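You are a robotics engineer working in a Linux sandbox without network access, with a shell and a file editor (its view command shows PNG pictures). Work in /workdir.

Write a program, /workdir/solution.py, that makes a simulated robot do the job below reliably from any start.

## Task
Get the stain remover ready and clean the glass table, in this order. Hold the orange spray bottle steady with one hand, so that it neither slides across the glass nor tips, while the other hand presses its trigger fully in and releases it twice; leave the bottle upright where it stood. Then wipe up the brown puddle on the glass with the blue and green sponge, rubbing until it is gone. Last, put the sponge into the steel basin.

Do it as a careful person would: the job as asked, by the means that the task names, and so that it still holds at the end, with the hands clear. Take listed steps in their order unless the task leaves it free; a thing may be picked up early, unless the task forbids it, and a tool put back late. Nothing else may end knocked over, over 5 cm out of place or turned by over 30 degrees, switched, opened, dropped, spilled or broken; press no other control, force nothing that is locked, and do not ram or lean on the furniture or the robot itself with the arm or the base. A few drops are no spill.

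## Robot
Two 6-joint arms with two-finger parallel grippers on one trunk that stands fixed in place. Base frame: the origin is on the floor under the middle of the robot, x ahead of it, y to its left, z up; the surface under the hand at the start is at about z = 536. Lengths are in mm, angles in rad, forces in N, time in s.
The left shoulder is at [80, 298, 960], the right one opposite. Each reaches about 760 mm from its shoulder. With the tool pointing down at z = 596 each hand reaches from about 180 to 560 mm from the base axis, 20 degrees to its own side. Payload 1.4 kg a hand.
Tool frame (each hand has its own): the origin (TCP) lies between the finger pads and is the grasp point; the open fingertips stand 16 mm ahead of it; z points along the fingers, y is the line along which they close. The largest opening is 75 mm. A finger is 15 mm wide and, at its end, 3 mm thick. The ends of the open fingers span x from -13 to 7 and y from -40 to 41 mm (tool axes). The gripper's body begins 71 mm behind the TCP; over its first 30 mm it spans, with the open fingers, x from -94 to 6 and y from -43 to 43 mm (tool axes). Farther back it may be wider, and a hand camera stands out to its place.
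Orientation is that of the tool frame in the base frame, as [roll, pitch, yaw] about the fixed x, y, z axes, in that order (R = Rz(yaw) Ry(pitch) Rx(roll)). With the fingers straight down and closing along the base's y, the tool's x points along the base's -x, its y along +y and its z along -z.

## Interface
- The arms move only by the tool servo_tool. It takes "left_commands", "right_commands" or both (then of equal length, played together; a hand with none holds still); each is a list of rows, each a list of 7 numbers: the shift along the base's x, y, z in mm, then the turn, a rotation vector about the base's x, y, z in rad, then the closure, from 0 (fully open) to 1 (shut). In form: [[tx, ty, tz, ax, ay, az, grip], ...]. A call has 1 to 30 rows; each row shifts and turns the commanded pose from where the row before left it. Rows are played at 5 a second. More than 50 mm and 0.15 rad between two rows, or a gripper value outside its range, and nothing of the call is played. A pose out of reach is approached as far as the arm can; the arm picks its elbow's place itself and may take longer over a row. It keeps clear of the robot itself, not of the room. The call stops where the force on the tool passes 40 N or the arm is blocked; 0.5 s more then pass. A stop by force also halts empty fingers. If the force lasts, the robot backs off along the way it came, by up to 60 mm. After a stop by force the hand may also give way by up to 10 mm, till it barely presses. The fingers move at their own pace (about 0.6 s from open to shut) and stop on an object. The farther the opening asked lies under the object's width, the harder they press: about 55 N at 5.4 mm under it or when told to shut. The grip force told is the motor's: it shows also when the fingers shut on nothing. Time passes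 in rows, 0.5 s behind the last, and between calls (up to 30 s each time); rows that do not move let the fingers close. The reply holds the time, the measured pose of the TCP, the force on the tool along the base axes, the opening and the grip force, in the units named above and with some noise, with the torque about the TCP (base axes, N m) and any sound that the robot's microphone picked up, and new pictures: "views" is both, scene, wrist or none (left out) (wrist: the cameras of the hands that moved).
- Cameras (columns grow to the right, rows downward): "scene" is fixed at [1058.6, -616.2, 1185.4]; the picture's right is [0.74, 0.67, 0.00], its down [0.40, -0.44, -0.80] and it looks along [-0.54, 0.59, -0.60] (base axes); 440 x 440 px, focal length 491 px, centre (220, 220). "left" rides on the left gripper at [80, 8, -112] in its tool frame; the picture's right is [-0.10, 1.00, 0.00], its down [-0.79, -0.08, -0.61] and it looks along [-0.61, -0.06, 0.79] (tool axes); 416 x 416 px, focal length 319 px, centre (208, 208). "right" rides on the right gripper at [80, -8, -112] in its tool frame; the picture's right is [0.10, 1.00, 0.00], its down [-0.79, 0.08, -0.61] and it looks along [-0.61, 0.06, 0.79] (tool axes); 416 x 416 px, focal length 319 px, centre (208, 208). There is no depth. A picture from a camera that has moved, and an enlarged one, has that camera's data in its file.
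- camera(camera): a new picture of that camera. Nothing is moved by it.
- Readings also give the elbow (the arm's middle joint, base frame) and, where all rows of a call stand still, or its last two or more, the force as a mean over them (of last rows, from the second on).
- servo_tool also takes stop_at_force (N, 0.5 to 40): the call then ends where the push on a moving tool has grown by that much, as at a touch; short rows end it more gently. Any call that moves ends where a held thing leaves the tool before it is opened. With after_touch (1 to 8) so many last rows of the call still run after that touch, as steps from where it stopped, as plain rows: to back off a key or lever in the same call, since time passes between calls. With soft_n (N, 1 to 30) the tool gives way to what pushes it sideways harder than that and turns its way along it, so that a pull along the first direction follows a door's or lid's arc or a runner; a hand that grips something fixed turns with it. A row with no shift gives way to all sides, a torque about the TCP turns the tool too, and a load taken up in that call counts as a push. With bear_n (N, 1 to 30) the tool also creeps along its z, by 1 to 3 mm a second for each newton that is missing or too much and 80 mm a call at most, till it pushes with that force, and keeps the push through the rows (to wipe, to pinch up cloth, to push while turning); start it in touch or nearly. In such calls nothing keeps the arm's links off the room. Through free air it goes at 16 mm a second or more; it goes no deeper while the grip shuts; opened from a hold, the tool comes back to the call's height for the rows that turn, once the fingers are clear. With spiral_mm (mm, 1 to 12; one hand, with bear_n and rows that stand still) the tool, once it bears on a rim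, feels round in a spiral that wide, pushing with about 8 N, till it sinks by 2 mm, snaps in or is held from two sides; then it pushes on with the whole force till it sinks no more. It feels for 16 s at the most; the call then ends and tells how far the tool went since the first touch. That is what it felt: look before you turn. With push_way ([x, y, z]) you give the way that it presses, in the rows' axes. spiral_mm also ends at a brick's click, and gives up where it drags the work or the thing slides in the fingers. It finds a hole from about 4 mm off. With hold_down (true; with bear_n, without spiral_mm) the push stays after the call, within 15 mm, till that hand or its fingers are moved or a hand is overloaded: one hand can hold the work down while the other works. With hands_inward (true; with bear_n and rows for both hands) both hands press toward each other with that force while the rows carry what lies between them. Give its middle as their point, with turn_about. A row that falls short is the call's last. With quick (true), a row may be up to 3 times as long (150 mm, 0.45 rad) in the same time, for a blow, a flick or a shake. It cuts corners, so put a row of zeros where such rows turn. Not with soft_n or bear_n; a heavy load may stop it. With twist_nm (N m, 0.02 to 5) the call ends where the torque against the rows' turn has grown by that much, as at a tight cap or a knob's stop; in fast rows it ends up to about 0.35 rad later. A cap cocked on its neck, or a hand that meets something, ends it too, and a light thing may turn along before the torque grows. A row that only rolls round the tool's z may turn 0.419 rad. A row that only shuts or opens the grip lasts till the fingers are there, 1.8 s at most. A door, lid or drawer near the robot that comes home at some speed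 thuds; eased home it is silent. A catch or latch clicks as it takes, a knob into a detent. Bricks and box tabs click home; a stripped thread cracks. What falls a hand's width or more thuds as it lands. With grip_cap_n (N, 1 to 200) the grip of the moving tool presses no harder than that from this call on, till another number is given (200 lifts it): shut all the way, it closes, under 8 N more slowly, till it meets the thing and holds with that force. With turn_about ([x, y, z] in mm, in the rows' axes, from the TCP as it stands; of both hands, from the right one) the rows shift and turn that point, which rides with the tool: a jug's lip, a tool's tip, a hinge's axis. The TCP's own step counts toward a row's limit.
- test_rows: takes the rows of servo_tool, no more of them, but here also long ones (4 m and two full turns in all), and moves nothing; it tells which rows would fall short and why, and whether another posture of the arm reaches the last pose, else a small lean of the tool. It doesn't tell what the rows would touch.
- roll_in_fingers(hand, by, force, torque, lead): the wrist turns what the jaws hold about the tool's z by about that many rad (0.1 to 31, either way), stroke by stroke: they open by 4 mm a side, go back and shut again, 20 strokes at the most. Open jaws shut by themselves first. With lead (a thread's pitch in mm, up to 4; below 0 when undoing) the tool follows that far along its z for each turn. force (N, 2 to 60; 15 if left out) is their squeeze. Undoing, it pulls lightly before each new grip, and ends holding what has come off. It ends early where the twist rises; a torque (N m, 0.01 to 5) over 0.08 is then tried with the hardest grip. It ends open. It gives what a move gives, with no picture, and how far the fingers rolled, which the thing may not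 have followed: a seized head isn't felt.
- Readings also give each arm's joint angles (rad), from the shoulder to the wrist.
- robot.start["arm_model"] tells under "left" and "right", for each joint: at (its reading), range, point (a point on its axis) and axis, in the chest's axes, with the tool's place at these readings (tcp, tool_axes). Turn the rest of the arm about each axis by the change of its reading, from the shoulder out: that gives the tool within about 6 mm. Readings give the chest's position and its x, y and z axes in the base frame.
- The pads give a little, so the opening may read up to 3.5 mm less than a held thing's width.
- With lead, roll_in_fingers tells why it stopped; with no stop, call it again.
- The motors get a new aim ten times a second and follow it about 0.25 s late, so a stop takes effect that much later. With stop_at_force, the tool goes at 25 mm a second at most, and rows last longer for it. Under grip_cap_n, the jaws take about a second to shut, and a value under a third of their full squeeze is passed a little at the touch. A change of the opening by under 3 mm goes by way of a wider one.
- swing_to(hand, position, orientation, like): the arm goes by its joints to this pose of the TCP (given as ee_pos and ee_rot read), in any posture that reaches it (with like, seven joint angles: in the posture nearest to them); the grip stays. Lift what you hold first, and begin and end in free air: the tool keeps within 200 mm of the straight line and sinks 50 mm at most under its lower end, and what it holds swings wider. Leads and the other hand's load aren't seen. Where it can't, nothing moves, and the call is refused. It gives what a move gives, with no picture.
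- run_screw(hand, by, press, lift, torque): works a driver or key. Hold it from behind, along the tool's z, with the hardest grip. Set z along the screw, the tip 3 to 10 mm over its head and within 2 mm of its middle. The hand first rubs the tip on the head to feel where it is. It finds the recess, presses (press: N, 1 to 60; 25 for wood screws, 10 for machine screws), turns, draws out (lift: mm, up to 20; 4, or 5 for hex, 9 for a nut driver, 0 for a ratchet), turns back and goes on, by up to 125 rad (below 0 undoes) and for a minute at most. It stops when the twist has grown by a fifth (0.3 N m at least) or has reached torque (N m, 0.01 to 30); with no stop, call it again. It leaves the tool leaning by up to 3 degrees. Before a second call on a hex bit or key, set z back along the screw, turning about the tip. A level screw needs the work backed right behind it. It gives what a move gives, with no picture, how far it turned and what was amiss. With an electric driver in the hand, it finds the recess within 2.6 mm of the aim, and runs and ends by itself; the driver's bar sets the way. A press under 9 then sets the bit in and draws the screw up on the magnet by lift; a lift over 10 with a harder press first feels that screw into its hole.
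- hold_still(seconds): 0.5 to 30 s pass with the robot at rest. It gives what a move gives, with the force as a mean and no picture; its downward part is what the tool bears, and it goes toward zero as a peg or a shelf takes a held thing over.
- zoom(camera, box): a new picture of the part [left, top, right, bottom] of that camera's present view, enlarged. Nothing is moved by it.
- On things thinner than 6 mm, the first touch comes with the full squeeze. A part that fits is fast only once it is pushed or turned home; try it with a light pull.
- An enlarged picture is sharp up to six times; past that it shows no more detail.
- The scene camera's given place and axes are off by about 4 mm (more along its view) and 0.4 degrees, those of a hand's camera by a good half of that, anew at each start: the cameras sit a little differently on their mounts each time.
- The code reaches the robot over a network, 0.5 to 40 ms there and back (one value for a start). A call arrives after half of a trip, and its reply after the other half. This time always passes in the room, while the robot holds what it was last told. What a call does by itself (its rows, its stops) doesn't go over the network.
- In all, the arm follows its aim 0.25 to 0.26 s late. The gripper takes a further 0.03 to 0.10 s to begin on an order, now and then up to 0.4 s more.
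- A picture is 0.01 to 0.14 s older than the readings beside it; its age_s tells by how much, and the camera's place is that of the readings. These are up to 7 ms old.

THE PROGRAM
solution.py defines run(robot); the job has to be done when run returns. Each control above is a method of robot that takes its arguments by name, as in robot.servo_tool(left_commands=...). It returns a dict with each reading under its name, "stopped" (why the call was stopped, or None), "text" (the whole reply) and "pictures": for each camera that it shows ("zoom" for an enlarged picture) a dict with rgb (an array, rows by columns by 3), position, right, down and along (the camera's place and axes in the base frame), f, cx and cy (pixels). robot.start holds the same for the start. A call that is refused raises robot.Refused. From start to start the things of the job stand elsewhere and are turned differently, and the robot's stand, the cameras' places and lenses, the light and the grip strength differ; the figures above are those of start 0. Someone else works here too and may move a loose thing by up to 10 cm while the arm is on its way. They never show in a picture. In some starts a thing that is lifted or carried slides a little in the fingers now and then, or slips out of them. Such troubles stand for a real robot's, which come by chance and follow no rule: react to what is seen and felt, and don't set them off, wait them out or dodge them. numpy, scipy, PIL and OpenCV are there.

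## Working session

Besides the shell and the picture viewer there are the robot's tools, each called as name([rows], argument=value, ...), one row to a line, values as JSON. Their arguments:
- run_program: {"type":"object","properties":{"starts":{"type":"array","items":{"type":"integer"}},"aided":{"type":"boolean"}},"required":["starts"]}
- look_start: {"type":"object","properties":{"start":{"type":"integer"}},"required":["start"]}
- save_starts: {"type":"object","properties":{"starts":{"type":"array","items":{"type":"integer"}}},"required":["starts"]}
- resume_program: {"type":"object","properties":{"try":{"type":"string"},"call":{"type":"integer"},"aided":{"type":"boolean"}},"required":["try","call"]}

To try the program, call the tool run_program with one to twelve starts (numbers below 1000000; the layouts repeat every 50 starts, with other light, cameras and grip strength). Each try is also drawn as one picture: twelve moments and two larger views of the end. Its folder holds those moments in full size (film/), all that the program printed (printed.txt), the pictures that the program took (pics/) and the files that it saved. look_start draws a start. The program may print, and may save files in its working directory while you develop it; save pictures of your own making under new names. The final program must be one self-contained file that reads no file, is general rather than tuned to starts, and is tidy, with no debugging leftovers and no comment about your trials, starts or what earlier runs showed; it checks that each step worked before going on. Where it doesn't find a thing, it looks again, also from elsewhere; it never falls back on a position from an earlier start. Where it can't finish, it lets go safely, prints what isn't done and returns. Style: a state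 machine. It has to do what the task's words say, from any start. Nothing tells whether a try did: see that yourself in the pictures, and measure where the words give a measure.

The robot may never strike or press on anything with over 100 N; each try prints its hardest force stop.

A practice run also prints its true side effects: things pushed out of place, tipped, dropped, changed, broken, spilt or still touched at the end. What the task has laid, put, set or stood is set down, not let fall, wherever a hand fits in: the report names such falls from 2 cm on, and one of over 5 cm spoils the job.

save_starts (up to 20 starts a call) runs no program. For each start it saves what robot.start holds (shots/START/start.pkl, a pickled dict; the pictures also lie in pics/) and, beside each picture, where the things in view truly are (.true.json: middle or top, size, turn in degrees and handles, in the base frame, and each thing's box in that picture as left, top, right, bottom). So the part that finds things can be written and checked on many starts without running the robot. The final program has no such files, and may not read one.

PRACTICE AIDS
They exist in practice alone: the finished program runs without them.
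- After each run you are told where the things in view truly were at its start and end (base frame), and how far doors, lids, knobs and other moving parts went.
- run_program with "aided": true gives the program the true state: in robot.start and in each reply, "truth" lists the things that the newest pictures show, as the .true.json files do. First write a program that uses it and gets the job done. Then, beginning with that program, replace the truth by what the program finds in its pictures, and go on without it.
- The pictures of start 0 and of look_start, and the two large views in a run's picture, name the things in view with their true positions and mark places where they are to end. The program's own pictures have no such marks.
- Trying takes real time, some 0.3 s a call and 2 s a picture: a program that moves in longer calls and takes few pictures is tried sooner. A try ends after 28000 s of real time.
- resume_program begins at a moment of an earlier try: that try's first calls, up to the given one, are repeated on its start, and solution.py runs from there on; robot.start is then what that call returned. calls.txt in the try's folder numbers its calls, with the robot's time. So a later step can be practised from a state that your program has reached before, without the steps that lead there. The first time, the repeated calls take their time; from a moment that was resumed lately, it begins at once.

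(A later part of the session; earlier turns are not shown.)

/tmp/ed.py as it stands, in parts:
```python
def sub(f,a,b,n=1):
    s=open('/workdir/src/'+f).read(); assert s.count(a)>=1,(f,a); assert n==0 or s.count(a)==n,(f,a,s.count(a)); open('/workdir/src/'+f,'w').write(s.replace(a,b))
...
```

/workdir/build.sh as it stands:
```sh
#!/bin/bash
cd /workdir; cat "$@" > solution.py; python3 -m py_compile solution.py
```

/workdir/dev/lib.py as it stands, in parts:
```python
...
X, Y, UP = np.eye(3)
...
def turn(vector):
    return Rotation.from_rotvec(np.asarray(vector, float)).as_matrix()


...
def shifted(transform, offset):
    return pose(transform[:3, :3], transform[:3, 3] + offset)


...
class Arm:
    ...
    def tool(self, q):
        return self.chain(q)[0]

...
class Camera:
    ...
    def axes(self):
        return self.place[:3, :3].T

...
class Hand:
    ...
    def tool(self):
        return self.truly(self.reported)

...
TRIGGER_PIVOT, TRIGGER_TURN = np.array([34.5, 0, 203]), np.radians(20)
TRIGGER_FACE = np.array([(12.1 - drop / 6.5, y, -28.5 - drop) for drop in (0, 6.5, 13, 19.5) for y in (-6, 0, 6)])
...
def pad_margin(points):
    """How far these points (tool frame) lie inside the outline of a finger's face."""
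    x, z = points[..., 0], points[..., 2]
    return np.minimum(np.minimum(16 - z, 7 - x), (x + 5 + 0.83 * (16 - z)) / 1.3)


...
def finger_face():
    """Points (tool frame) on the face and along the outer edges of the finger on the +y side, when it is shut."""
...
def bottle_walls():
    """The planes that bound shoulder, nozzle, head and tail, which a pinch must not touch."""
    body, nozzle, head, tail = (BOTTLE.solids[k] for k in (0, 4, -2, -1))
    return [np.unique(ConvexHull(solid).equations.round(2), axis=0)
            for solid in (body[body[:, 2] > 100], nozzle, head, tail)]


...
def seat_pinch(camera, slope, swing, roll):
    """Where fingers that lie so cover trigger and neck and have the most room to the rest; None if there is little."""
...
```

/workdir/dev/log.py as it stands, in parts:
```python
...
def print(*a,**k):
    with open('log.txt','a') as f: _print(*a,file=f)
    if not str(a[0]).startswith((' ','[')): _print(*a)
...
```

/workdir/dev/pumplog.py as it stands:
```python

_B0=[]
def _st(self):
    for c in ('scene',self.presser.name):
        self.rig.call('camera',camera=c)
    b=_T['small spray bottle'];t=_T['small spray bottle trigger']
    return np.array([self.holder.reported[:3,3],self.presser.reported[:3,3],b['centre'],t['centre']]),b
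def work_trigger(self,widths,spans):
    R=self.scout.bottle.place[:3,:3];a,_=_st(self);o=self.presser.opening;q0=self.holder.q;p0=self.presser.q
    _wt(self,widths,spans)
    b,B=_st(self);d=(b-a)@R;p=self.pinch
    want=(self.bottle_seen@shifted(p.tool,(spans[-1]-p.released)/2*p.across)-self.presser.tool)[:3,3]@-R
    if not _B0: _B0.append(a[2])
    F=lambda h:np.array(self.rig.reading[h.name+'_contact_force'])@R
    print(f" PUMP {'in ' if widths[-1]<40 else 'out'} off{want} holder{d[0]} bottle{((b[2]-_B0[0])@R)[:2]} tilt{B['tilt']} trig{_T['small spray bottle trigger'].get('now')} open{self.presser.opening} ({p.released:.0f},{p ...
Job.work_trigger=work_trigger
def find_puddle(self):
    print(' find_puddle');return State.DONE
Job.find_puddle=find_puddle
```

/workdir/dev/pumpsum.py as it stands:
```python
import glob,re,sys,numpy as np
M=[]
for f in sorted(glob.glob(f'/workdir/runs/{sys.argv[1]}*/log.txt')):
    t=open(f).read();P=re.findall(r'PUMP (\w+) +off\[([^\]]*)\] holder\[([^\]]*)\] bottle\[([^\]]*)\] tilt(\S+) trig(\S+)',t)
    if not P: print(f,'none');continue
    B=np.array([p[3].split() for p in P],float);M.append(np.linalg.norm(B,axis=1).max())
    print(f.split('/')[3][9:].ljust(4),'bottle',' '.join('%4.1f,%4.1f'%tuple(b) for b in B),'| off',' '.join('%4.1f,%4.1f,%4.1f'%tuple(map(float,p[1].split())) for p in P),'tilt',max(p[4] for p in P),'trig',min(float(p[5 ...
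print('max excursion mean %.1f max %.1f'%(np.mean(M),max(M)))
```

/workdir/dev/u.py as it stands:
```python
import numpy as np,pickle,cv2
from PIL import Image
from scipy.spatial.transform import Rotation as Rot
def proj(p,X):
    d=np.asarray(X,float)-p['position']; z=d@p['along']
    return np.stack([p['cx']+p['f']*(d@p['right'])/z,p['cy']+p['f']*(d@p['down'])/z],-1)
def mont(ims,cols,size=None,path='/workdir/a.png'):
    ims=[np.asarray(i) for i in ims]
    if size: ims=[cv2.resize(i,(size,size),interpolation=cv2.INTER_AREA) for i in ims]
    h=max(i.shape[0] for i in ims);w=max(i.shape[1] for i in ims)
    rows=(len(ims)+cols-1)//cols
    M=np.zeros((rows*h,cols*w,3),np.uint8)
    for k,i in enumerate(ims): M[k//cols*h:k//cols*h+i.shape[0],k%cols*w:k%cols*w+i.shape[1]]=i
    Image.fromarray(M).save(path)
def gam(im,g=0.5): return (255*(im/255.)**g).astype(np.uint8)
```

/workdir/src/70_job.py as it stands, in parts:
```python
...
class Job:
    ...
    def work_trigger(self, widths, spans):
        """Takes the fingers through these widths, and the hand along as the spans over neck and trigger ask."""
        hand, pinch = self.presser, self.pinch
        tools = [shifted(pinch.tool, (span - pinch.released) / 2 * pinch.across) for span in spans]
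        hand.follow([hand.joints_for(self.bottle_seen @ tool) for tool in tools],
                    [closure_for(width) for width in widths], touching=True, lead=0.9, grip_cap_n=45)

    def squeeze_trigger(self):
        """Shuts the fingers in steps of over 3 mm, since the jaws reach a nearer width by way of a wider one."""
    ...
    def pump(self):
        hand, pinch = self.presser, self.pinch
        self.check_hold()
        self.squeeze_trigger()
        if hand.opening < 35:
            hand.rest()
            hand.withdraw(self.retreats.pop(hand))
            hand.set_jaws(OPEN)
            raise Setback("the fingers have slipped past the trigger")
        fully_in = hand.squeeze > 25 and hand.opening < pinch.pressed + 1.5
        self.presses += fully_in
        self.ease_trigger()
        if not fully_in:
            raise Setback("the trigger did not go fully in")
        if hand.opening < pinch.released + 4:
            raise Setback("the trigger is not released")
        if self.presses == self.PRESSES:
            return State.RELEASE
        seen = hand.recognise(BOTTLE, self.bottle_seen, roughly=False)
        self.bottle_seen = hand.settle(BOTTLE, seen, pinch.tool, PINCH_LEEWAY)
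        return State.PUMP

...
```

```bash
cd /workdir; sed -n '/reach_trigger/,/release/p' runs/055_start60/log.txt | cut -c1-200; awk '$1>=44 && $1<=75' runs/055_start60/moves.txt | cut -c1-250; ls runs/055_start60/pics | tr '\n' ' '
```

```text
[33] t=44 reach_trigger
     [34] see left orange [0.76, 0.76] c0.75 d[ 0.2 -1.1  0.4] r[-0.   0.  -0.2] rel[ 50.  121.6 127. ] sh[-14.7   5.2   7.6] tw[-0.2  0.5  1.1]
     [38] see left orange [0.9, 0.91] c0.92 d[ 1.8 -4.9  5.1] r[-4.6 -2.   1. ] rel[ 40.7  50.7 147.1] sh[-15.3   6.1   7.3] tw[-0.2  0.5  1.3]
     home left [ 13.4   4.4 143.4] z [-0.46, -0.86, -0.21] (-1, 12, 28,-10) m 5.1 room0.11 gap17
     [42] see left orange [0.92, 0.92] c0.92 d[1.1 0.1 0.8] r[-0.6 -0.4  0.2] rel[ 36.9  53.7 152.7] sh[-16.2  11.6   7.5] tw[4.4 2.4 0.3]
     [44] see left orange [0.9] c0.92 d[-1.1 -0.   1.5] r[ 0.2  0.3 -0.3] rel[ 32.8  37.2 150.4] sh[-16.2  11.6   7.5] tw[4.4 2.4 0.3]
     [46] see left orange [0.9] c0.93 d[-1.   0.6  1.8] r[ 0.3  0.1 -0.1] rel[ 24.2  21.4 147. ] sh[-16.2  11.6   7.5] tw[4.4 2.4 0.3]
     [50] see left orange [0.87] c0.92 d[-0.9  0.8  2.8] r[ 0.5 -0.1  0.2] rel[ 13.4   2.5 141.1] sh[-16.2  11.6   7.5] tw[4.4 2.4 0.3]
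     [54] see left orange [0.86] c0.93 d[ 0.   0.2 -1. ] r[ 0.1 -0.   0.2] rel[ 13.1   4.5 143.7] sh[-16.2  11.6   7.5] tw[4.4 2.4 0.3]
     miss [-0.3 -0.3 -0. ] [-0.   0.3 -0.1]
    B[459.0, 33.0, 648.0] -138.0 0
[54] t=57 pump
 PUMP in  off[ 0.7  4.3 -6.2] holder[ 0.  -0.4  0.1] bottle[ 0.1 -1.4] tilt0 trig20.0 open36.0 (59,47) Fp[ 2.3  0.2 -0.1]
 PUMP out off[ 2.1  3.3 -5.6] holder[-0.2 -2.   0.2] bottle[ 0.2 -4.2] tilt0 trig-0.0 open74.7 (59,47) Fp[0.5 1.4 1.2]
     [66] see left orange [0.9] c0.91 d[ 2.3 -1.9 -0.6] r[ 0.1 -0.5  0.3] rel[ 15.9  10.2 138.1] sh[-16.2  11.6   7.5] tw[4.4 2.4 0.3]
     [71] see left orange [0.9] c0.92 d[-0.  -0.3  0.4] r[-0.   0.1  0.1] rel[ 13.4   5.8 141.6] sh[-16.2  11.6   7.5] tw[4.4 2.4 0.3]
     [74] see left orange [0.89] c0.92 d[0.4 0.3 0.5] r[-0.  -0.   0.1] rel[ 13.    4.4 142.5] sh[-16.2  11.6   7.5] tw[4.4 2.4 0.3]
    B[462.0, 30.0, 649.0] -138.0 0
[74] t=68 pump
   ! call 78 stopped in row 5 (left hand): the held thing left the tool; the commanded pose is now the measured one
 PUMP in  off[ 0.3  4.5 -7.7] holder[-0.2 -0.8 -0.2] bottle[ 0.9 -4.9] tilt0 trig20.0 open35.6 (59,47) Fp[1.3 1.  1. ]
 PUMP out off[-1.8  5.  -7.4] holder[ 0.1 -1.6  0. ] bottle[ 0.3 -7.1] tilt0 trig-0.0 open74.8 (59,47) Fp[-0.3  2.2  0.4]
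    B[464.0, 28.0, 649.0] -139.0 0
[86] t=76 release
45 left 3 sum [  2.8 -16.7  -3.2] [ 0.4  0.4 -0.2] from [455.3  64.  677.1] pos [460.7, 47.7, 679.6] rot [-2.219, 1.391, 2.747] q [0.253, 1.389, 0.0, 1.881, -1.478, 0.51, -0.051] F [-3.3, 1.1, 4.2] 75.1 0.0 
47 left 3 sum [  3.8 -20.1  -3.1] [0.4 0.5 0. ] from [458.3  47.2 674.2] pos [465.1, 28.2, 677.3] rot [-2.238, 1.384, 2.733] q [0.3, 1.4, 0.0, 1.838, -1.449, 0.562, -0.037] F [-1.9, 2.0, 3.2] 75.1 0.0 
48 left 1 sum [ 1.9 -0.9  8. ] [-0.  -1.  -0.4] from [462.3  27.3 671.6] pos [461.2, 29.3, 673.9] rot [-2.241, 1.366, 2.729] q [0.3, 1.398, 0.0, 1.847, -1.435, 0.56, -0.042] F [-0.7, 0.5, 1.5] 75.1 0.2 
49 left 1 sum [ 4.2 -1.7  2.8] [-0.3 -0.4  0. ] from [463.4  26.8 679. ] pos [464.6, 27.3, 676.6] rot [-2.241, 1.375, 2.728] q [0.302, 1.396, 0.0, 1.836, -1.433, 0.562, -0.04] F [-1.0, 0.0, -4.4] 75.1 0.1 
51 left 1 sum [-2.9  3.9  0.5] [0.9 0.3 0.7] from [468.   24.9 682.1] pos [463.0, 29.5, 678.1] rot [-2.304, 1.372, 2.676] q [0.302, 1.375, 0.0, 1.864, -1.422, 0.572, -0.059] F [1.6, 0.1, -3.9] 75.1 0.0 
52 left 1 sum [ 3.6 -1.3  2.1] [-0.3 -0.4 -0. ] from [465.   29.  682.3] pos [465.7, 29.7, 679.3] rot [-2.295, 1.37, 2.686] q [0.3, 1.374, 0.0, 1.855, -1.412, 0.571, -0.058] F [-1.3, 1.0, 3.1] 75.1 0.1 
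53 left 1 sum [-7.9  0.5 -6.3] [ 0.2  1.  -0.3] from [469.1  27.6 684.8] pos [463.0, 28.8, 678.3] rot [-2.286, 1.365, 2.692] q [0.304, 1.374, 0.0, 1.862, -1.415, 0.572, -0.056] F [1.9, -0.6, -0.7] 75.1 0.0 
55 left 3 sum [0. 0. 0.] [0. 0. 0.] from [461.1  28.1 678.3] pos [463.0, 28.7, 678.3] rot [-2.288, 1.365, 2.69] q [0.304, 1.374, 0.0, 1.862, -1.415, 0.572, -0.056] F [0.7, 0.3, -0.8] 65.1 0.1 
58 left 7 sum [-2.6 -2.3  4.8] [-0.1 -0.8  0.3] from [461.1  28.1 678.3] pos [455.1, 30.8, 672.8] rot [-2.281, 1.338, 2.709] q [0.307, 1.375, 0.0, 1.89, -1.422, 0.588, -0.052] F [1.5, 1.7, -0.1] 36.0 47.6 
63 left 10 sum [ 4.9  4.4 -8.9] [ 0.2  0.6 -0.1] from [458.5  25.8 683.1] pos [463.5, 33.1, 672.2] rot [-2.279, 1.342, 2.714] q [0.295, 1.384, 0.0, 1.859, -1.398, 0.581, -0.054] F [-0.6, 1.4, 1.2] 74.7 0.1 
67 left 2 sum [ 7.2 -6.  10.6] [-0.5 -1.6  0.5] from [463.4  30.2 674.2] pos [468.4, 26.8, 678.3] rot [-2.299, 1.375, 2.691] q [0.307, 1.382, 0.0, 1.843, -1.419, 0.588, -0.051] F [-2.0, 2.6, 1.9] 74.7 0.1 
68 left 1 sum [-8.3  2.5 -8.5] [ 0.6  1.  -0.2] from [471.6  24.1 685. ] pos [464.6, 28.2, 675.7] rot [-2.335, 1.372, 2.655] q [0.307, 1.382, 0.0, 1.857, -1.421, 0.588, -0.063] F [0.4, 0.1, 0.6] 74.7 0.1 
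69 left 1 sum [5.4 0.1 2.7] [-0.2 -0.7  0.3] from [462.9  26.9 676. ] pos [467.3, 27.8, 677.6] rot [-2.34, 1.382, 2.653] q [0.307, 1.382, 0.0, 1.85, -1.424, 0.59, -0.061] F [-0.8, 0.7, 0.5] 74.7 0.0 
70 left 1 sum [-6.1 -0.4 -2.6] [ 0.2  1.  -0.5] from [468.6  26.9 679. ] pos [464.6, 27.9, 676.1] rot [-2.327, 1.373, 2.661] q [0.307, 1.382, 0.0, 1.857, -1.424, 0.588, -0.061] F [0.3, 0.2, -0.6] 74.7 0.1 
72 left 1 sum [ 5.2 -1.9  6.8] [-0.2 -0.8  0.1] from [462.2  26.7 676.1] pos [464.9, 26.9, 676.9] rot [-2.32, 1.373, 2.667] q [0.309, 1.382, 0.0, 1.854, -1.422, 0.588, -0.058] F [-1.5, 0.3, -1.5] 74.7 0.0 
73 left 1 sum [ 0.9  1.  -0.2] [-0.   0.2  0.2] from [467.3  24.8 682.7] pos [465.7, 26.9, 677.6] rot [-2.306, 1.374, 2.681] q [0.309, 1.382, 0.0, 1.852, -1.422, 0.586, -0.054] F [-0.6, 0.6, -1.6] 74.7 0.0 
75 left 3 sum [0. 0. 0.] [0. 0. 0.] from [468.2  25.9 682.4] pos [466.4, 26.4, 678.3] rot [-2.316, 1.373, 2.672] q [0.309, 1.379, 0.0, 1.852, -1.417, 0.588, -0.058] F [0.2, 0.3, -4.1] 64.8 0.1 
000_left.json 000_left.png 000_right.json 000_right.png 000_scene.json 000_scene.png 005_scene.json 005_scene.png 006_zoom.json 006_zoom.png 007_zoom.json 007_zoom.png 008_scene.json 008_scene.png 009_zoom.json 009_zoom.png 010_scene.json 010_scene.png 011_zoom.json 011_zoom.png 015_scene.json 015_scene.png 016_zoom.json 016_zoom.png 017_left.json 017_left.png 021_scene.json 021_scene.png 022_zoom.json 022_zoom.png 023_right.json 023_right.png 027_right.json 027_right.png 029_right.json 029_right.png 032_right.json 032_right.png 034_right.json 034_right.png 038_left.json 038_left.png 043_left.json 043_left.png 047_left.json 047_left.png 049_left.json 049_left.png 051_left.json 051_left.png 056_left.json 056_left.png 060_left.json 060_left.png 063_scene.json 063_scene.png 064_left.json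 064_left.png 066_scene.json 066_scene.png 067_left.json 067_left.png 068_scene.json 068_scene.png 069_left.json 069_left.png 071_scene.json 071_scene.png 072_left.json 072_left.png 073_left.json 073_left.png 078_left.json 078_left.png 081_left.json 081_left.png 084_scene.json 084_scene.png 085_left.json 085_left.png 088_scene.json 088_scene.png 089_left.json 089_left.png 090_scene.json 090_scene.png 091_left.json 091_left.png 093_scene.json 093_scene.png 094_left.json 094_left.png 102_right.json 102_right.png 
```

```bash
cd /workdir/dev; cat ../src/[0-9]* > lib.py; cat > tseat.py <<'E'
from common import *
np.set_printoptions(precision=1)
def info(lie):
    p=seat_pinch(*lie);axes=p.tool[:3,:3];across=p.across
    back=-across*(1,1,0)/np.hypot(*across[:2])
    neck=np.array([back*(16.4 if z>161 else 13.5)+z*UP for z in range(142,180,4)])
    loc=lambda P:(P-p.tool[:3,3])@axes
    n=loc(neck);t=loc(TRIGGER_PIVOT+TRIGGER_FACE[TRIGGER_FACE[:,1]==0]);pr=loc(TRIGGER_PIVOT+TRIGGER_FACE[TRIGGER_FACE[:,1]==0]@turn(TRIGGER_TURN*Y).T)
    f=lambda a:f"{pad_margin(a).max():.1f}@{a[pad_margin(a).argmax()][[0,2]]}"
    def room(middle,opening):
        points = middle + np.vstack([finger_face() * (1, s, 1) + s * opening / 2 * Y for s in (-1, 1)]) @ axes.T
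        return np.array([(points @ wall[:, :3].T + wall[:, 3]).max(1).min() for wall in bottle_walls()])
    print(lie,p.tool[:3,3],'neck',f(n),'trig',f(t),'pressed',f(pr),'room',room(p.tool[:3,3],75),room(p.tool[:3,3]+(p.pressed-p.released)/2*across,p.pressed))
print('bad')
for l in[(-1,12,28,-10),(-1,8,28,-10),(-1,12,21,-10),(-1,12,7,0),(-1,12,14,0)]: info(l)
print('good')
for l in[(-1,8,21,-10),(-1,4,28,-10),(-1,0,21,0),(-1,0,7,0),(-1,8,7,0),(-1,8,14,0),(-1,4,14,0),(-1,12,0,10),(1,24,-14,0),(1,24,-7,10),(1,16,14,0),(1,24,0,10)]: info(l)
E
python3 tseat.py
```

```text
bad
(-1, 12, 28, -10) [ 13.4   4.4 143.4] neck 6.1@[-0.6  9.9] trig 11.2@[-14.1 -12.5] pressed 7.1@[-12.9  -4.7] room [15.5 11.7 13.5 13. ] [ 7.8  5.3  6.6 14.6]
(-1, 8, 28, -10) [ 10.2  -0.7 139.9] neck 9.6@[-2.6  3.6] trig 12.2@[-17.5 -18.2] pressed 8.5@[-15.8 -10.3] room [15.7 11.2 12.7 11.9] [ 7.9  6.8  8.1 13.5]
(-1, 12, 21, -10) [ 10.6   0.5 140.2] neck 9.6@[-2.6  3.4] trig 9.8@[-17.4 -14.2] pressed 7.3@[-15.6  -8.2] room [15.3  9.3  8.4  7.5] [8.5 6.  6.7 9.1]
(-1, 12, 7, 0) [ 15.4   6.  148.7] neck 7.1@[-2.9  7.4] trig 8.2@[-6.7  1.1] pressed 6.7@[-6.9  3.2] room [10.7  8.3  7.3  4.9] [ 4.7 10.3  6.5  5.8]
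(-1, 12, 14, 0) [ 16.6   5.9 149.1] neck 5.8@[-2.9  9.4] trig 11.0@[-5.6 -2. ] pressed 7.9@[-6.3  2.1] room [10.4  5.5 11.   8.2] [ 4.6  6.2  5.7 10.4]
good
(-1, 8, 21, -10) [ 12.2   2.  148. ] neck 8.5@[-2.6  5.6] trig 12.4@[-10.8 -10.3] pressed 10.1@[-8.6 -4.3] room [17.3  9.2  7.7  7.1] [10.8  7.   7.3  8.7]
(-1, 4, 28, -10) [  8.2  -4.2 141.4] neck 10.8@[-4.5 -0.3] trig 14.5@[-17.1 -21.3] pressed 11.2@[-14.8 -13.3] room [17.1 11.  11.5 10.1] [ 9.3  7.7  8.2 12.1]
(-1, 0, 21, 0) [ 15.8   0.4 151. ] neck 7.9@[-3.  6.] trig 12.4@[-10.5 -10. ] pressed 10.8@[-3.8 -3.5] room [12.4  8.  13.6 12.4] [ 7.7  8.   8.4 13.4]
(-1, 0, 7, 0) [ 15.7   6.1 153. ] neck 8.0@[-1.  8.] trig 9.0@[-2.   2.7] pressed 8.8@[-1.8  4.8] room [12.9 13.  10.   7.5] [ 9.7 15.  10.   8.8]
(-1, 8, 7, 0) [ 16.    8.  154.4] neck 6.1@[-1.   9.9] trig 8.2@[-1.2  4.5] pressed 8.3@[-1.3  6.5] room [12.7  9.1  7.2  5.3] [ 8.9 11.1  7.1  6. ]
(-1, 8, 14, 0) [ 16.1   2.1 149.8] neck 8.0@[-1.   5.9] trig 11.5@[-4.5 -5.3] pressed 11.1@[-4.8 -1.2] room [11.   6.   9.7  6.8] [5.6 6.  5.6 9.1]
(-1, 4, 14, 0) [ 16.6   4.1 153.6] neck 8.0@[-1.   7.9] trig 10.3@[-7.7 -3.4] pressed 8.5@[-7.   0.3] room [12.5  9.  10.1  8.6] [ 9.2 10.1  8.7  9.2]
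(-1, 12, 0, 10) [ 17.3   9.1 156.1] neck 6.3@[-1.3  9.7] trig 7.2@[-2.4  7.8] pressed 6.0@[1.  9.2] room [6.4 6.7 7.6 3.4] [4.2 8.4 5.4 5.1]
(1, 24, -14, 0) [ 14.6  -0.1 157.4] neck 11.6@[-4.6 -2. ] trig 6.4@[0.6 7.3] pressed 8.2@[-1.2  3.6] room [11.2 29.2 14.7  5.1] [ 5.  28.8 14.   4.9]
(1, 24, -7, 10) [ 15.2   4.4 167.1] neck 8.8@[-2.5  5.2] trig 8.1@[-1.1  7. ] pressed 8.1@[-1.1  6.3] room [10.  17.2 15.2  7.5] [ 8.7 18.9 15.   9.4]
(1, 16, 14, 0) [ 14.7  -1.7 161.6] neck 9.9@[-2.9  2.8] trig 11.5@[-8.7 -6.5] pressed 9.7@[-7.8 -2.5] room [12.8 25.6 18.3 11.3] [ 7.8 25.6 18.5 15. ]
(1, 24, 0, 10) [ 15.7   0.7 166.3] neck 9.5@[-2.5  3.2] trig 10.4@[-3.4 -0. ] pressed 9.7@[-2.7  0.7] room [ 9.2 15.1 16.6  9.8] [ 7.6 17.3 16.2 11.8]
```

```bash
cd /workdir; cp -r src /tmp/src_055; PYTHONPATH=/tmp python3 - <<'E'
from ed import sub, between
sub('60_grasps.py','(x + 5 + 0.83 * (16 - z)) / 1.3','(x + 5 + 0.7 * (16 - z)) / 1.3')
sub('60_grasps.py','"""How far these points (tool frame) lie inside the outline of a finger\'s face."""','"""How far these points (tool frame) lie inside the part of a finger\'s face that grips well."""')
sub('70_job.py','''        """Takes the fingers through these widths, and the hand along as the spans over neck and trigger ask."""
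        hand, pinch = self.presser, self.pinch
        tools = [shifted(pinch.tool, (span - pinch.released) / 2 * pinch.across) for span in spans]
''','''        """Takes the fingers through these widths, and the hand along as the spans over neck and trigger ask.

        The hand is aimed a little high, since the slanting trigger pushes it down.
        """
        hand, pinch = self.presser, self.pinch
        tools = [shifted(pinch.tool, (span - pinch.released) / 2 * pinch.across + 1.5 * UP) for span in spans]
''')
sub('70_job.py','if hand.opening < 35:','if hand.opening < 33:')
E
./build.sh src/[0-9]* dev/log.py dev/pumplog.py; cd dev;  cat ../src/[0-9]* > lib.py; python3 tseat.py | cut -c1-170
```

```text
bad
(-1, 12, 28, -10) [ 13.7   4.2 145.3] neck 5.7@[ 1.3 10.3] trig 9.6@[-12.1 -12.1] pressed 6.3@[-10.9  -4.3] room [16.   9.8 11.8 12.3] [ 8.2  5.5  5.4 13.7]
(-1, 8, 28, -10) [ 12.6   2.5 146.4] neck 7.6@[-0.6  7.9] trig 10.7@[-11.7 -13.4] pressed 7.7@[-10.   -5.5] room [17.4 10.4 11.9 11.7] [ 9.9  7.1  7.1 13.2]
(-1, 12, 21, -10) [ 13.3   3.7 148.8] neck 6.5@[-2.6  7.4] trig 9.6@[-9.6 -8.5] pressed 7.7@[-7.9 -2.5] room [16.9  9.1  6.7  6.3] [10.   5.   6.3  8.1]
(-1, 12, 7, 0) [ 15.4   6.  148.7] neck 6.2@[-2.9  7.4] trig 6.7@[-6.7  1.1] pressed 5.4@[-6.9  3.2] room [10.7  8.3  7.3  4.9] [ 4.7 10.3  6.5  5.8]
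(-1, 12, 14, 0) [ 16.6   5.9 149.1] neck 5.8@[ 1.  10.2] trig 9.2@[-5.6 -2. ] pressed 6.5@[-6.3  2.1] room [10.4  5.5 11.   8.2] [ 4.6  6.2  5.7 10.4]
good
(-1, 8, 21, -10) [ 12.5   1.9 147.9] neck 7.4@[-2.6  5.6] trig 9.7@[-10.8 -10.3] pressed 8.1@[-8.6 -4.3] room [17.   9.6  7.8  7.1] [10.1  7.   7.3  9.1]
(-1, 4, 28, -10) [  8.2  -4.2 141.4] neck 9.1@[-4.5 -0.3] trig 10.8@[-17.1 -21.3] pressed 8.2@[-14.8 -13.3] room [17.1 11.  11.5 10.1] [ 9.3  7.7  8.2 12.1]
(-1, 0, 21, 0) [ 15.1  -1.5 151. ] neck 8.0@[-3.  4.] trig 11.0@[ -4.  -11.6] pressed 10.8@[-3.8 -5.5] room [12.6  6.6 12.6 11.3] [ 7.7  8.   7.4 12.2]
(-1, 0, 7, 0) [ 15.4   6.2 153. ] neck 7.4@[-1.  8.] trig 9.0@[-2.   2.7] pressed 8.5@[-1.8  4.8] room [13.2 13.1 10.   7.4] [ 9.7 15.1 10.   8.8]
(-1, 8, 7, 0) [ 15.7   8.1 154.4] neck 6.1@[-1.   9.9] trig 8.2@[-1.2  4.5] pressed 7.9@[-1.3  6.5] room [13.   9.1  7.5  5.3] [ 8.9 11.2  7.1  6. ]
(-1, 8, 14, 0) [ 15.7   2.2 149.8] neck 8.0@[-1.   5.9] trig 11.5@[-4.5 -5.3] pressed 9.4@[-4.8 -1.2] room [11.5  6.   9.8  6.5] [5.6 6.  5.6 9.1]
(-1, 4, 14, 0) [ 15.7   2.3 153.4] neck 8.0@[-1.   5.9] trig 9.4@[-7.7 -5.4] pressed 8.3@[-1.3 -0.6] room [13.2  7.2  8.8  7.4] [9.  9.  7.9 8. ]
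(-1, 12, 0, 10) [ 17.3   9.1 156.1] neck 6.2@[-1.3  9.7] trig 6.4@[-2.4  7.8] pressed 6.0@[1.  9.2] room [6.4 6.7 7.6 3.4] [4.2 8.4 5.4 5.1]
(1, 24, -14, 0) [ 14.6  -0.1 157.4] neck 10.0@[-4.6 -2. ] trig 6.4@[0.6 7.3] pressed 8.2@[-1.2  3.6] room [11.2 29.2 14.7  5.1] [ 5.  28.8 14.   4.9]
(1, 24, -7, 10) [ 15.2   4.4 167.1] neck 7.7@[-2.5  5.2] trig 7.8@[-1.1  7. ] pressed 8.1@[-1.1  6.3] room [10.  17.2 15.2  7.5] [ 8.7 18.9 15.   9.4]
(1, 16, 14, 0) [ 14.7  -1.7 161.6] neck 8.7@[-2.9  2.8] trig 9.5@[-2.5 -8.5] pressed 9.4@[-2.4 -4.8] room [12.8 25.6 18.3 11.3] [ 7.8 25.6 18.5 15. ]
(1, 24, 0, 10) [ 15.7   0.7 166.3] neck 8.8@[-2.5  3.2] trig 9.8@[-3.4 -0. ] pressed 9.7@[-2.7  0.7] room [ 9.2 15.1 16.6  9.8] [ 7.6 17.3 16.2 11.8]
```

run_program(starts=[60,110,107,117,122,112,120,63,101,109,100,114], aided=true)

```text
start 60: the program ran to its end; ended at 91 s after 91 calls; force stops 0; side effects: sponge was laid on the spill, not wiped over it; picture: runs/056_start60/film.png
truly, at the start (base frame, mm): small spray bottle middle [459.0, 33.0, 648.0], turned -138.0 degrees; small spray bottle trigger middle [482.0, 53.0, 716.0], turned to -0.0 degrees (shut 0.0, open 20.0); sponge middle [560.0, 197.0, 552.0]; steel basin middle [619.0, -243.0, 575.0], turned 119.0 degrees
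truly, at the end (base frame, mm): small spray bottle middle [464.0, 24.0, 648.0], turned -138.0 degrees; small spray bottle trigger middle [486.0, 45.0, 716.0], turned to -0.0 degrees (shut 0.0, open 20.0); sponge middle [560.0, 197.0, 552.0]; steel basin middle [619.0, -243.0, 575.0], turned 119.0 degrees
truly, parts that move: small spray bottle trigger turns from 0 (shut) to 20 (open) degrees: -0 at the start, -0 to 20 on the way, -0 at the end
Not done: the puddle is not gone; the sponge is not in the basin.

start 110: the program ran to its end; ended at 95 s after 95 calls; force stops 0; side effects: sponge was laid on the spill, not wiped over it; picture: runs/056_start110/film.png
truly, at the start (base frame, mm): small spray bottle middle [459.0, 33.0, 648.0], turned -138.0 degrees; small spray bottle trigger middle [482.0, 53.0, 716.0], turned to -0.0 degrees (shut 0.0, open 20.0); sponge middle [560.0, 197.0, 552.0]; steel basin middle [619.0, -243.0, 575.0], turned 119.0 degrees
truly, at the end (base frame, mm): small spray bottle middle [460.0, 31.0, 648.0], turned -137.0 degrees; small spray bottle trigger middle [482.0, 52.0, 716.0], turned to -0.0 degrees (shut 0.0, open 20.0); sponge middle [560.0, 197.0, 552.0]; steel basin middle [619.0, -243.0, 575.0], turned 119.0 degrees
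truly, parts that move: small spray bottle trigger turns from 0 (shut) to 20 (open) degrees: -0 at the start, -0 to 20 on the way, -0 at the end
Not done: the puddle is not gone; the sponge is not in the basin.

start 107: the program ran to its end; ended at 98 s after 102 calls; force stops 0; side effects: sponge was laid on the spill, not wiped over it; picture: runs/056_start107/film.png
truly, at the start (base frame, mm): small spray bottle middle [518.0, -47.0, 648.0], turned -125.0 degrees; small spray bottle trigger middle [536.0, -22.0, 716.0], turned to -0.0 degrees (shut 0.0, open 20.0); sponge middle [531.0, 223.0, 552.0]; steel basin middle [658.0, -276.0, 575.0], turned 48.0 degrees
truly, at the end (base frame, mm): small spray bottle middle [520.0, -49.0, 648.0], turned -125.0 degrees; small spray bottle trigger middle [538.0, -24.0, 716.0], turned to -0.0 degrees (shut 0.0, open 20.0); sponge middle [531.0, 223.0, 552.0]; steel basin middle [658.0, -276.0, 575.0], turned 48.0 degrees
truly, parts that move: small spray bottle trigger turns from 0 (shut) to 20 (open) degrees: -0 at the start, -0 to 20 on the way, -0 at the end
Not done: the puddle is not gone; the sponge is not in the basin.

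start 117: the program ran to its end; ended at 94 s after 90 calls; force stops 0; side effects: sponge was laid on the spill, not wiped over it; picture: runs/056_start117/film.png
truly, at the start (base frame, mm): small spray bottle middle [541.0, 5.0, 648.0], turned -124.0 degrees; small spray bottle trigger middle [559.0, 30.0, 716.0], turned to -0.0 degrees (shut 0.0, open 20.0); sponge middle [508.0, 403.0, 552.0]; steel basin middle [632.0, -209.0, 575.0], turned -54.0 degrees
truly, at the end (base frame, mm): small spray bottle middle [543.0, 9.0, 648.0], turned -123.0 degrees; small spray bottle trigger middle [560.0, 34.0, 716.0], turned to -0.0 degrees (shut 0.0, open 20.0); sponge middle [508.0, 403.0, 552.0]; steel basin middle [632.0, -209.0, 575.0], turned -54.0 degrees
truly, parts that move: small spray bottle trigger turns from 0 (shut) to 20 (open) degrees: -0 at the start, -0 to 20 on the way, -0 at the end
Not done: the puddle is not gone; the sponge is not in the basin.

start 122: the program ran to its end; ended at 105 s after 101 calls; force stops 0; side effects: sponge was laid on the spill, not wiped over it; picture: runs/056_start122/film.png
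truly, at the start (base frame, mm): small spray bottle middle [562.0, 96.0, 648.0], turned 57.0 degrees; small spray bottle trigger middle [545.0, 71.0, 716.0], turned to -0.0 degrees (shut 0.0, open 20.0); sponge middle [455.0, 253.0, 552.0]; steel basin middle [535.0, -278.0, 575.0], turned 144.0 degrees
truly, at the end (base frame, mm): small spray bottle middle [561.0, 100.0, 648.0], turned 56.0 degrees; small spray bottle trigger middle [544.0, 74.0, 716.0], turned to -0.0 degrees (shut 0.0, open 20.0); sponge middle [455.0, 253.0, 552.0]; steel basin middle [535.0, -278.0, 575.0], turned 144.0 degrees
truly, parts that move: small spray bottle trigger turns from 0 (shut) to 20 (open) degrees: -0 at the start, -0 to 20 on the way, -0 at the end
Not done: the puddle is not gone; the sponge is not in the basin.

start 112: the program ran to its end; ended at 98 s after 97 calls; force stops 0; side effects: sponge was laid on the spill, not wiped over it; picture: runs/056_start112/film.png
truly, at the start (base frame, mm): small spray bottle middle [538.0, 40.0, 648.0], turned -111.0 degrees; small spray bottle trigger middle [548.0, 69.0, 716.0], turned to -0.0 degrees (shut 0.0, open 20.0); sponge middle [544.0, 285.0, 552.0]; steel basin middle [622.0, -297.0, 575.0], turned 121.0 degrees
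truly, at the end (base frame, mm): small spray bottle middle [537.0, 41.0, 648.0], turned -110.0 degrees; small spray bottle trigger middle [547.0, 70.0, 716.0], turned to -0.0 degrees (shut 0.0, open 20.0); sponge middle [544.0, 285.0, 552.0]; steel basin middle [622.0, -297.0, 575.0], turned 121.0 degrees
truly, parts that move: small spray bottle trigger turns from 0 (shut) to 20 (open) degrees: -0 at the start, -0 to 20 on the way, -0 at the end
Not done: the puddle is not gone; the sponge is not in the basin.

start 120: the program ran to its end; ended at 92 s after 84 calls; force stops 0; side effects: sponge was laid on the spill, not wiped over it; picture: runs/056_start120/film.png
truly, at the start (base frame, mm): small spray bottle middle [591.0, 164.0, 648.0], turned 77.0 degrees; small spray bottle trigger middle [584.0, 134.0, 716.0], turned to -0.0 degrees (shut 0.0, open 20.0); sponge middle [547.0, 409.0, 552.0]; steel basin middle [518.0, -265.0, 575.0], turned 160.0 degrees
truly, at the end (base frame, mm): small spray bottle middle [589.0, 164.0, 648.0], turned 78.0 degrees; small spray bottle trigger middle [582.0, 134.0, 716.0], turned to -0.0 degrees (shut 0.0, open 20.0); sponge middle [547.0, 409.0, 552.0]; steel basin middle [518.0, -265.0, 575.0], turned 160.0 degrees
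truly, parts that move: small spray bottle trigger turns from 0 (shut) to 20 (open) degrees: -0 at the start, -0 to 20 on the way, -0 at the end
Not done: the puddle is not gone; the sponge is not in the basin.

start 63: the program ran to its end; ended at 95 s after 93 calls; force stops 0; side effects: sponge was laid on the spill, not wiped over it; picture: runs/056_start63/film.png
truly, at the start (base frame, mm): small spray bottle middle [525.0, -83.0, 648.0], turned -33.0 degrees; small spray bottle trigger middle [499.0, -66.0, 716.0], turned to -0.0 degrees (shut 0.0, open 20.0); sponge middle [530.0, 329.0, 552.0]; steel basin middle [675.0, -295.0, 575.0], turned 59.0 degrees
truly, at the end (base frame, mm): small spray bottle middle [527.0, -86.0, 648.0], turned -35.0 degrees; small spray bottle trigger middle [502.0, -68.0, 716.0], turned to -0.0 degrees (shut 0.0, open 20.0); sponge middle [530.0, 329.0, 552.0]; steel basin middle [675.0, -295.0, 575.0], turned 59.0 degrees
truly, parts that move: small spray bottle trigger turns from 0 (shut) to 20 (open) degrees: -0 at the start, -0 to 20 on the way, -0 at the end
Not done: the puddle is not gone; the sponge is not in the basin.

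start 101: the program ran to its end; ended at 99 s after 91 calls; force stops 0; side effects: sponge was laid on the spill, not wiped over it; picture: runs/056_start101/film.png
truly, at the start (base frame, mm): small spray bottle middle [434.0, -18.0, 648.0], turned 135.0 degrees; small spray bottle trigger middle [456.0, -40.0, 716.0], turned to -0.0 degrees (shut 0.0, open 20.0); sponge middle [524.0, 149.0, 552.0]; steel basin middle [487.0, -317.0, 575.0], turned -162.0 degrees
truly, at the end (base frame, mm): small spray bottle middle [428.0, -19.0, 648.0], turned 136.0 degrees; small spray bottle trigger middle [450.0, -40.0, 716.0], turned to -0.0 degrees (shut 0.0, open 20.0); sponge middle [524.0, 149.0, 552.0]; steel basin middle [487.0, -317.0, 575.0], turned -162.0 degrees
truly, parts that move: small spray bottle trigger turns from 0 (shut) to 20 (open) degrees: -0 at the start, -0 to 20 on the way, -0 at the end
Not done: the puddle is not gone; the sponge is not in the basin.

start 109: the program ran to its end; ended at 100 s after 97 calls; force stops 0; side effects: sponge was laid on the spill, not wiped over it; picture: runs/056_start109/film.png
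truly, at the start (base frame, mm): small spray bottle middle [597.0, 39.0, 648.0], turned 55.0 degrees; small spray bottle trigger middle [579.0, 14.0, 716.0], turned to -0.0 degrees (shut 0.0, open 20.0); sponge middle [482.0, 255.0, 552.0]; steel basin middle [468.0, -302.0, 575.0], turned -13.0 degrees
truly, at the end (base frame, mm): small spray bottle middle [596.0, 39.0, 648.0], turned 54.0 degrees; small spray bottle trigger middle [578.0, 14.0, 716.0], turned to -0.0 degrees (shut 0.0, open 20.0); sponge middle [482.0, 255.0, 552.0]; steel basin middle [468.0, -302.0, 575.0], turned -13.0 degrees
truly, parts that move: small spray bottle trigger turns from 0 (shut) to 20 (open) degrees: -0 at the start, -0 to 20 on the way, -0 at the end
Not done: the puddle is not gone; the sponge is not in the basin.

start 100: the program ran to its end; ended at 99 s after 106 calls; force stops 0; side effects: sponge was laid on the spill, not wiped over it; picture: runs/056_start100/film.png
truly, at the start (base frame, mm): small spray bottle middle [575.0, 165.0, 648.0], turned -177.0 degrees; small spray bottle trigger middle [605.0, 167.0, 716.0], turned to -0.0 degrees (shut 0.0, open 20.0); sponge middle [509.0, 298.0, 552.0]; steel basin middle [723.0, -215.0, 575.0], turned 119.0 degrees
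truly, at the end (base frame, mm): small spray bottle middle [573.0, 170.0, 648.0], turned -176.0 degrees; small spray bottle trigger middle [604.0, 172.0, 716.0], turned to -0.0 degrees (shut 0.0, open 20.0); sponge middle [509.0, 298.0, 552.0]; steel basin middle [723.0, -215.0, 575.0], turned 119.0 degrees
truly, parts that move: small spray bottle trigger turns from 0 (shut) to 20 (open) degrees: -0 at the start, -0 to 20 on the way, -0 at the end
Not done: the puddle is not gone; the sponge is not in the basin.

start 114: the program ran to its end; ended at 101 s after 95 calls; force stops 0; side effects: sponge was laid on the spill, not wiped over it; picture: runs/056_start114/film.png
truly, at the start (base frame, mm): small spray bottle middle [626.0, -24.0, 648.0], turned -75.0 degrees; small spray bottle trigger middle [618.0, 5.0, 716.0], turned to -0.0 degrees (shut 0.0, open 20.0); sponge middle [619.0, 267.0, 552.0]; steel basin middle [535.0, -338.0, 575.0], turned 114.0 degrees
truly, at the end (base frame, mm): small spray bottle middle [623.0, -25.0, 648.0], turned -76.0 degrees; small spray bottle trigger middle [616.0, 5.0, 716.0], turned to -0.0 degrees (shut 0.0, open 20.0); sponge middle [619.0, 267.0, 552.0]; steel basin middle [535.0, -338.0, 575.0], turned 114.0 degrees
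truly, parts that move: small spray bottle trigger turns from 0 (shut) to 20 (open) degrees: -0 at the start, -0 to 20 on the way, -0 at the end
Not done: the puddle is not gone; the sponge is not in the basin.
```

```bash
cd /workdir; cat > dev/ps2.sh <<'E'
python3 dev/pumpsum.py $1 | cut -c1-200; for d in runs/$1*; do echo $d $(grep "^     home" $d/log.txt | sed -n 2p | sed 's/.*\] (/(/') $(grep "PUMP in" $d/log.txt | sed 's/.*open//;s/Fp.*//') $(grep "miss" $d/log.txt | sed -n 2p); done; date
E
bash dev/ps2.sh 056; sed -n '/reach_trigger/,/release/p' runs/056_start60/log.txt | cut -c1-200
```

```text
100  bottle  0.0, 0.0  0.1, 1.0 -0.9, 2.1 -1.8, 3.1 | off  2.5, 0.8, 1.8  1.2, 0.0, 1.2  0.3, 0.7, 0.9 -0.5, 0.2, 3.0 tilt 1 trig 20.0 
101  bottle  2.8,-0.0 -0.7,-2.1 -2.1,-2.1 -2.9,-2.8 | off  2.3,-1.5, 1.5 -0.6, 1.1, 1.6  0.3, 0.9, 0.3 -0.6, 0.8, 0.7 tilt 0 trig 20.0 
107  bottle  2.8,-0.5  0.6,-0.8  2.8,-0.5  0.3,-2.2 | off  0.4, 0.8,-1.4  0.1, 0.6,-1.1  0.1, 0.6,-1.0  0.6, 0.2,-0.6 tilt 0 trig 20.0 
109  bottle -0.2,-1.4 -0.2,-1.4  0.3,-2.2 -0.2,-1.4 | off -0.7,-0.0,-1.2  2.0,-1.7,-1.7 -1.9,-0.1,-0.7  1.0, 0.2,-1.1 tilt 0 trig 20.0 
110  bottle  1.3, 2.9  0.0, 0.0  1.3, 1.5  0.1,-1.4 | off -0.2, 1.6,-1.1  0.6, 0.8,-0.5 -0.0, 2.5,-1.9  1.1, 2.3,-1.0 tilt 0 trig 20.0 
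112  bottle  0.6, 1.3 -0.4, 0.9  0.2, 2.2 -0.4, 0.9 | off  0.2, 1.8,-2.2  0.6, 2.8,-2.3  0.4, 1.8,-2.3  1.5, 0.1,-0.2 tilt 0 trig 20.0 
114  bottle  0.0, 0.0 -0.7, 1.2 -0.7, 1.2 -0.5, 2.2 | off  0.3, 1.9,-3.3 -0.1, 1.4,-1.7 -1.3, 1.4,-3.6 -1.0, 0.9,-1.0 tilt 0 trig 20.0 
117  bottle  1.3, 3.3  1.1, 2.0  3.0, 4.5  2.5, 1.7 | off -0.4, 1.9,-2.3  0.3, 3.2,-1.6 -0.4, 2.5,-1.6  0.8, 2.4,-0.5 tilt 1 trig 20.0 
120  bottle  0.2,-1.0  0.4,-2.0 -0.5,-2.2 -0.3,-3.1 | off -0.9,-0.1, 0.1  0.1,-0.0, 0.9 -1.2,-1.1,-1.3  0.0,-0.8,-0.4 tilt 1 trig 20.0 
122  bottle  1.4,-0.3 -1.1,-2.0 -1.1,-2.0 -1.9,-2.5 | off  0.3,-1.9,-0.2 -1.0,-0.6, 0.9 -0.0,-1.5,-0.9 -0.4,-0.2,-1.0 tilt 0 trig 20.0 
60   bottle -0.7,-0.7 -2.6,-5.8 -1.2,-4.3 -1.8,-7.9 | off  0.5, 5.2,-6.9  0.9, 4.8,-6.3  0.6, 5.7,-7.6  1.4, 6.1,-8.4 tilt 1 trig 20.0 
63   bottle -0.3,-1.4 -1.7,-1.1 -3.1,-0.8 -3.6, 0.0 | off -1.9, 0.3, 0.2 -2.7, 1.5, 1.9 -3.0,-0.5,-1.0 -2.0, 1.4,-0.3 tilt 1 trig 20.0 
max excursion mean 3.6 max 8.1
runs/056_start100 (+1, 24, -7, 10) m 6.5 room0.25 gap24 55.0 (64,54) 54.6 (64,54) miss [1.3 0.1 0. ] [-1.6 -1.6 0.7]
runs/056_start101 (+1, 24,-14, -0) m 4.9 room0.32 gap20 48.4 (61,50) 47.7 (61,50) miss [ 1.1 0.1 -0.6] [ 0. 0.2 -0. ]
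runs/056_start107 (-1, 12, 14, -0) m 4.6 room0.04 gap13 48.0 (62,51) 48.9 (62,51) miss [ 0.5 -0.7 -1. ] [ 0.1 0.1 -0.1]
runs/056_start109 (-1, 8, 21,-10) m 6.4 room0.08 gap9 47.7 (60,49) 48.6 (60,49) miss [-1.1 -0.7 0.2] [-0.7 -0.1 0.1]
runs/056_start110 (-1, 12, 28,-10) m 4.7 room0.08 gap12 45.7 (59,46) 44.3 (59,46) miss [ 0.1 -0.8 1.3] [ 0.1 0.1 -0.1]
runs/056_start112 (-1, 8, 21,-10) m 6.4 room0.06 gap14 46.8 (60,49) 46.9 (60,49) miss [ 0.4 0.4 -0.2] [-0.1 -0. -0.5]
runs/056_start114 (-1, 4, 0, 10) m 4.9 room0.24 gap15 53.1 (65,54) 53.5 (65,54) miss [-0.7 0.9 0.4] [ 0.1 -0.3 -0.3]
runs/056_start117 (-1, 16, 28,-10) m 3.2 room0.08 gap13 46.0 (59,47) 46.4 (59,47) miss [ 1.4 -0.7 0.9] [0.3 0. 0.3]
runs/056_start120 (-1, 12, 0, 10) m 3.4 room0.11 gap8 54.1 (65,54) 53.6 (65,54) miss [-1.3 -0.1 0.3] [-0.3 -0.7 -0.1]
runs/056_start122 (-1, 8, 28,-10) m 6.2 room0.44 gap13 47.0 (59,48) 47.4 (59,48) miss [-0.8 0.6 -1.1] [ 0.5 -0. -0.2]
runs/056_start60 (-1, 12, 28,-10) m 4.7 room0.08 gap11 35.6 (59,46) 35.7 (59,46) miss [ 0.3 0.8 -0.5] [ 0.2 0.2 -0.1]
runs/056_start63 (-1, 4, 28,-10) m 6.6 room0.21 gap18 46.2 (59,48) 46.1 (59,48) miss [-0.1 -0.2 1. ] [-0.1 -0.3 0.2]
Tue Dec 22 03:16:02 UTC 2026
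[31] t=42 reach_trigger
     [32] see left orange [0.75, 0.75] c0.74 d[ 0.6 -0.1  0.5] r[ 0.3 -0.   0.7] rel[ 53.6 122.  129.7] sh[-12.8   5.8   7.8] tw[-0.3  0.4  0.6]
     [36] see left orange [0.91, 0.91] c0.91 d[ 4.3 -4.   4.4] r[-5.  -2.1  0.9] rel[ 40.4  54.8 154.2] sh[-11.9   6.2   6.7] tw[-0.6  0.4 -0. ]
     home left [ 13.7   4.2 145.3] z [-0.46, -0.86, -0.21] (-1, 12, 28,-10) m 4.7 room0.08 gap11
     [40] see left orange [0.9, 0.9] c0.92 d[ 0.2 -0.8  1. ] r[-1.3 -0.4 -0.7] rel[ 39.6  52.6 156.7] sh[-15.1  10.2   8.4] tw[ 4.4  2.5 -0.9]
     [43] see left orange [0.89] c0.92 d[-0.1  0.1  2.2] r[ 0.6  0.1 -0.5] rel[ 31.3  39.5 150.9] sh[-15.1  10.2   8.4] tw[ 4.4  2.5 -0.9]
     [45] see left orange [0.89] c0.92 d[-0.5  0.8  1.6] r[ 0.3  0.2 -0.2] rel[ 23.8  21.8 149.1] sh[-15.1  10.2   8.4] tw[ 4.4  2.5 -0.9]
     [49] see left orange [0.88] c0.92 d[-0.4  1.5  2.6] r[ 0.5 -0.1  0.3] rel[ 14.    2.8 143. ] sh[-15.1  10.2   8.4] tw[ 4.4  2.5 -0.9]
     [52] see left orange [0.87] c0.93 d[-0.2 -0.4 -0.6] r[-0.1  0.   0.3] rel[ 14.6   4.4 145. ] sh[-15.1  10.2   8.4] tw[ 4.4  2.5 -0.9]
     miss [ 0.3  0.8 -0.5] [ 0.2  0.2 -0.1]
    B[459.0, 33.0, 648.0] -138.0 0
[52] t=57 pump
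 PUMP in  off[ 0.5  5.2 -6.9] holder[-0.2 -0.4  0. ] bottle[-0.7 -0.7] tilt0 trig20.0 open35.6 (59,46) Fp[2.5 0.3 0.5]
 PUMP out off[ 0.9  4.8 -6.3] holder[-1.1 -2.7  0.1] bottle[-2.6 -5.8] tilt1 trig-0.0 open75.1 (59,46) Fp[-0.8  0.6  0.8]
     [64] see left orange [0.89] c0.91 d[ 1.7 -5.  -1.1] r[-0.1 -0.2  0.2] rel[ 17.5  13.5 140.1] sh[-15.1  10.2   8.4] tw[ 4.4  2.5 -0.9]
     [68] see left orange [0.9] c0.92 d[0.3 0.3 1.6] r[-0.2  0.1  0.3] rel[ 12.8   4.  144.3] sh[-15.1  10.2   8.4] tw[ 4.4  2.5 -0.9]
    B[461.0, 27.0, 649.0] -138.0 1
[68] t=66 pump
 PUMP in  off[ 0.6  5.7 -7.6] holder[ 0.3  0.7 -0.2] bottle[-1.2 -4.3] tilt1 trig20.0 open35.7 (59,46) Fp[ 1.6 -0.4 -0.5]
 PUMP out off[ 1.4  6.1 -8.4] holder[-0.7 -2.4  0.3] bottle[-1.8 -7.9] tilt1 trig-0.0 open74.8 (59,46) Fp[0.2 1.7 1.2]
    B[463.0, 26.0, 649.0] -138.0 1
[79] t=73 release
```

```bash
cd /workdir; cp -r src /tmp/src_056; ./build.sh src/[0-9]* dev/log.py; awk 'length>120' src/*; grep -c "" solution.py
```

```text
2088
```

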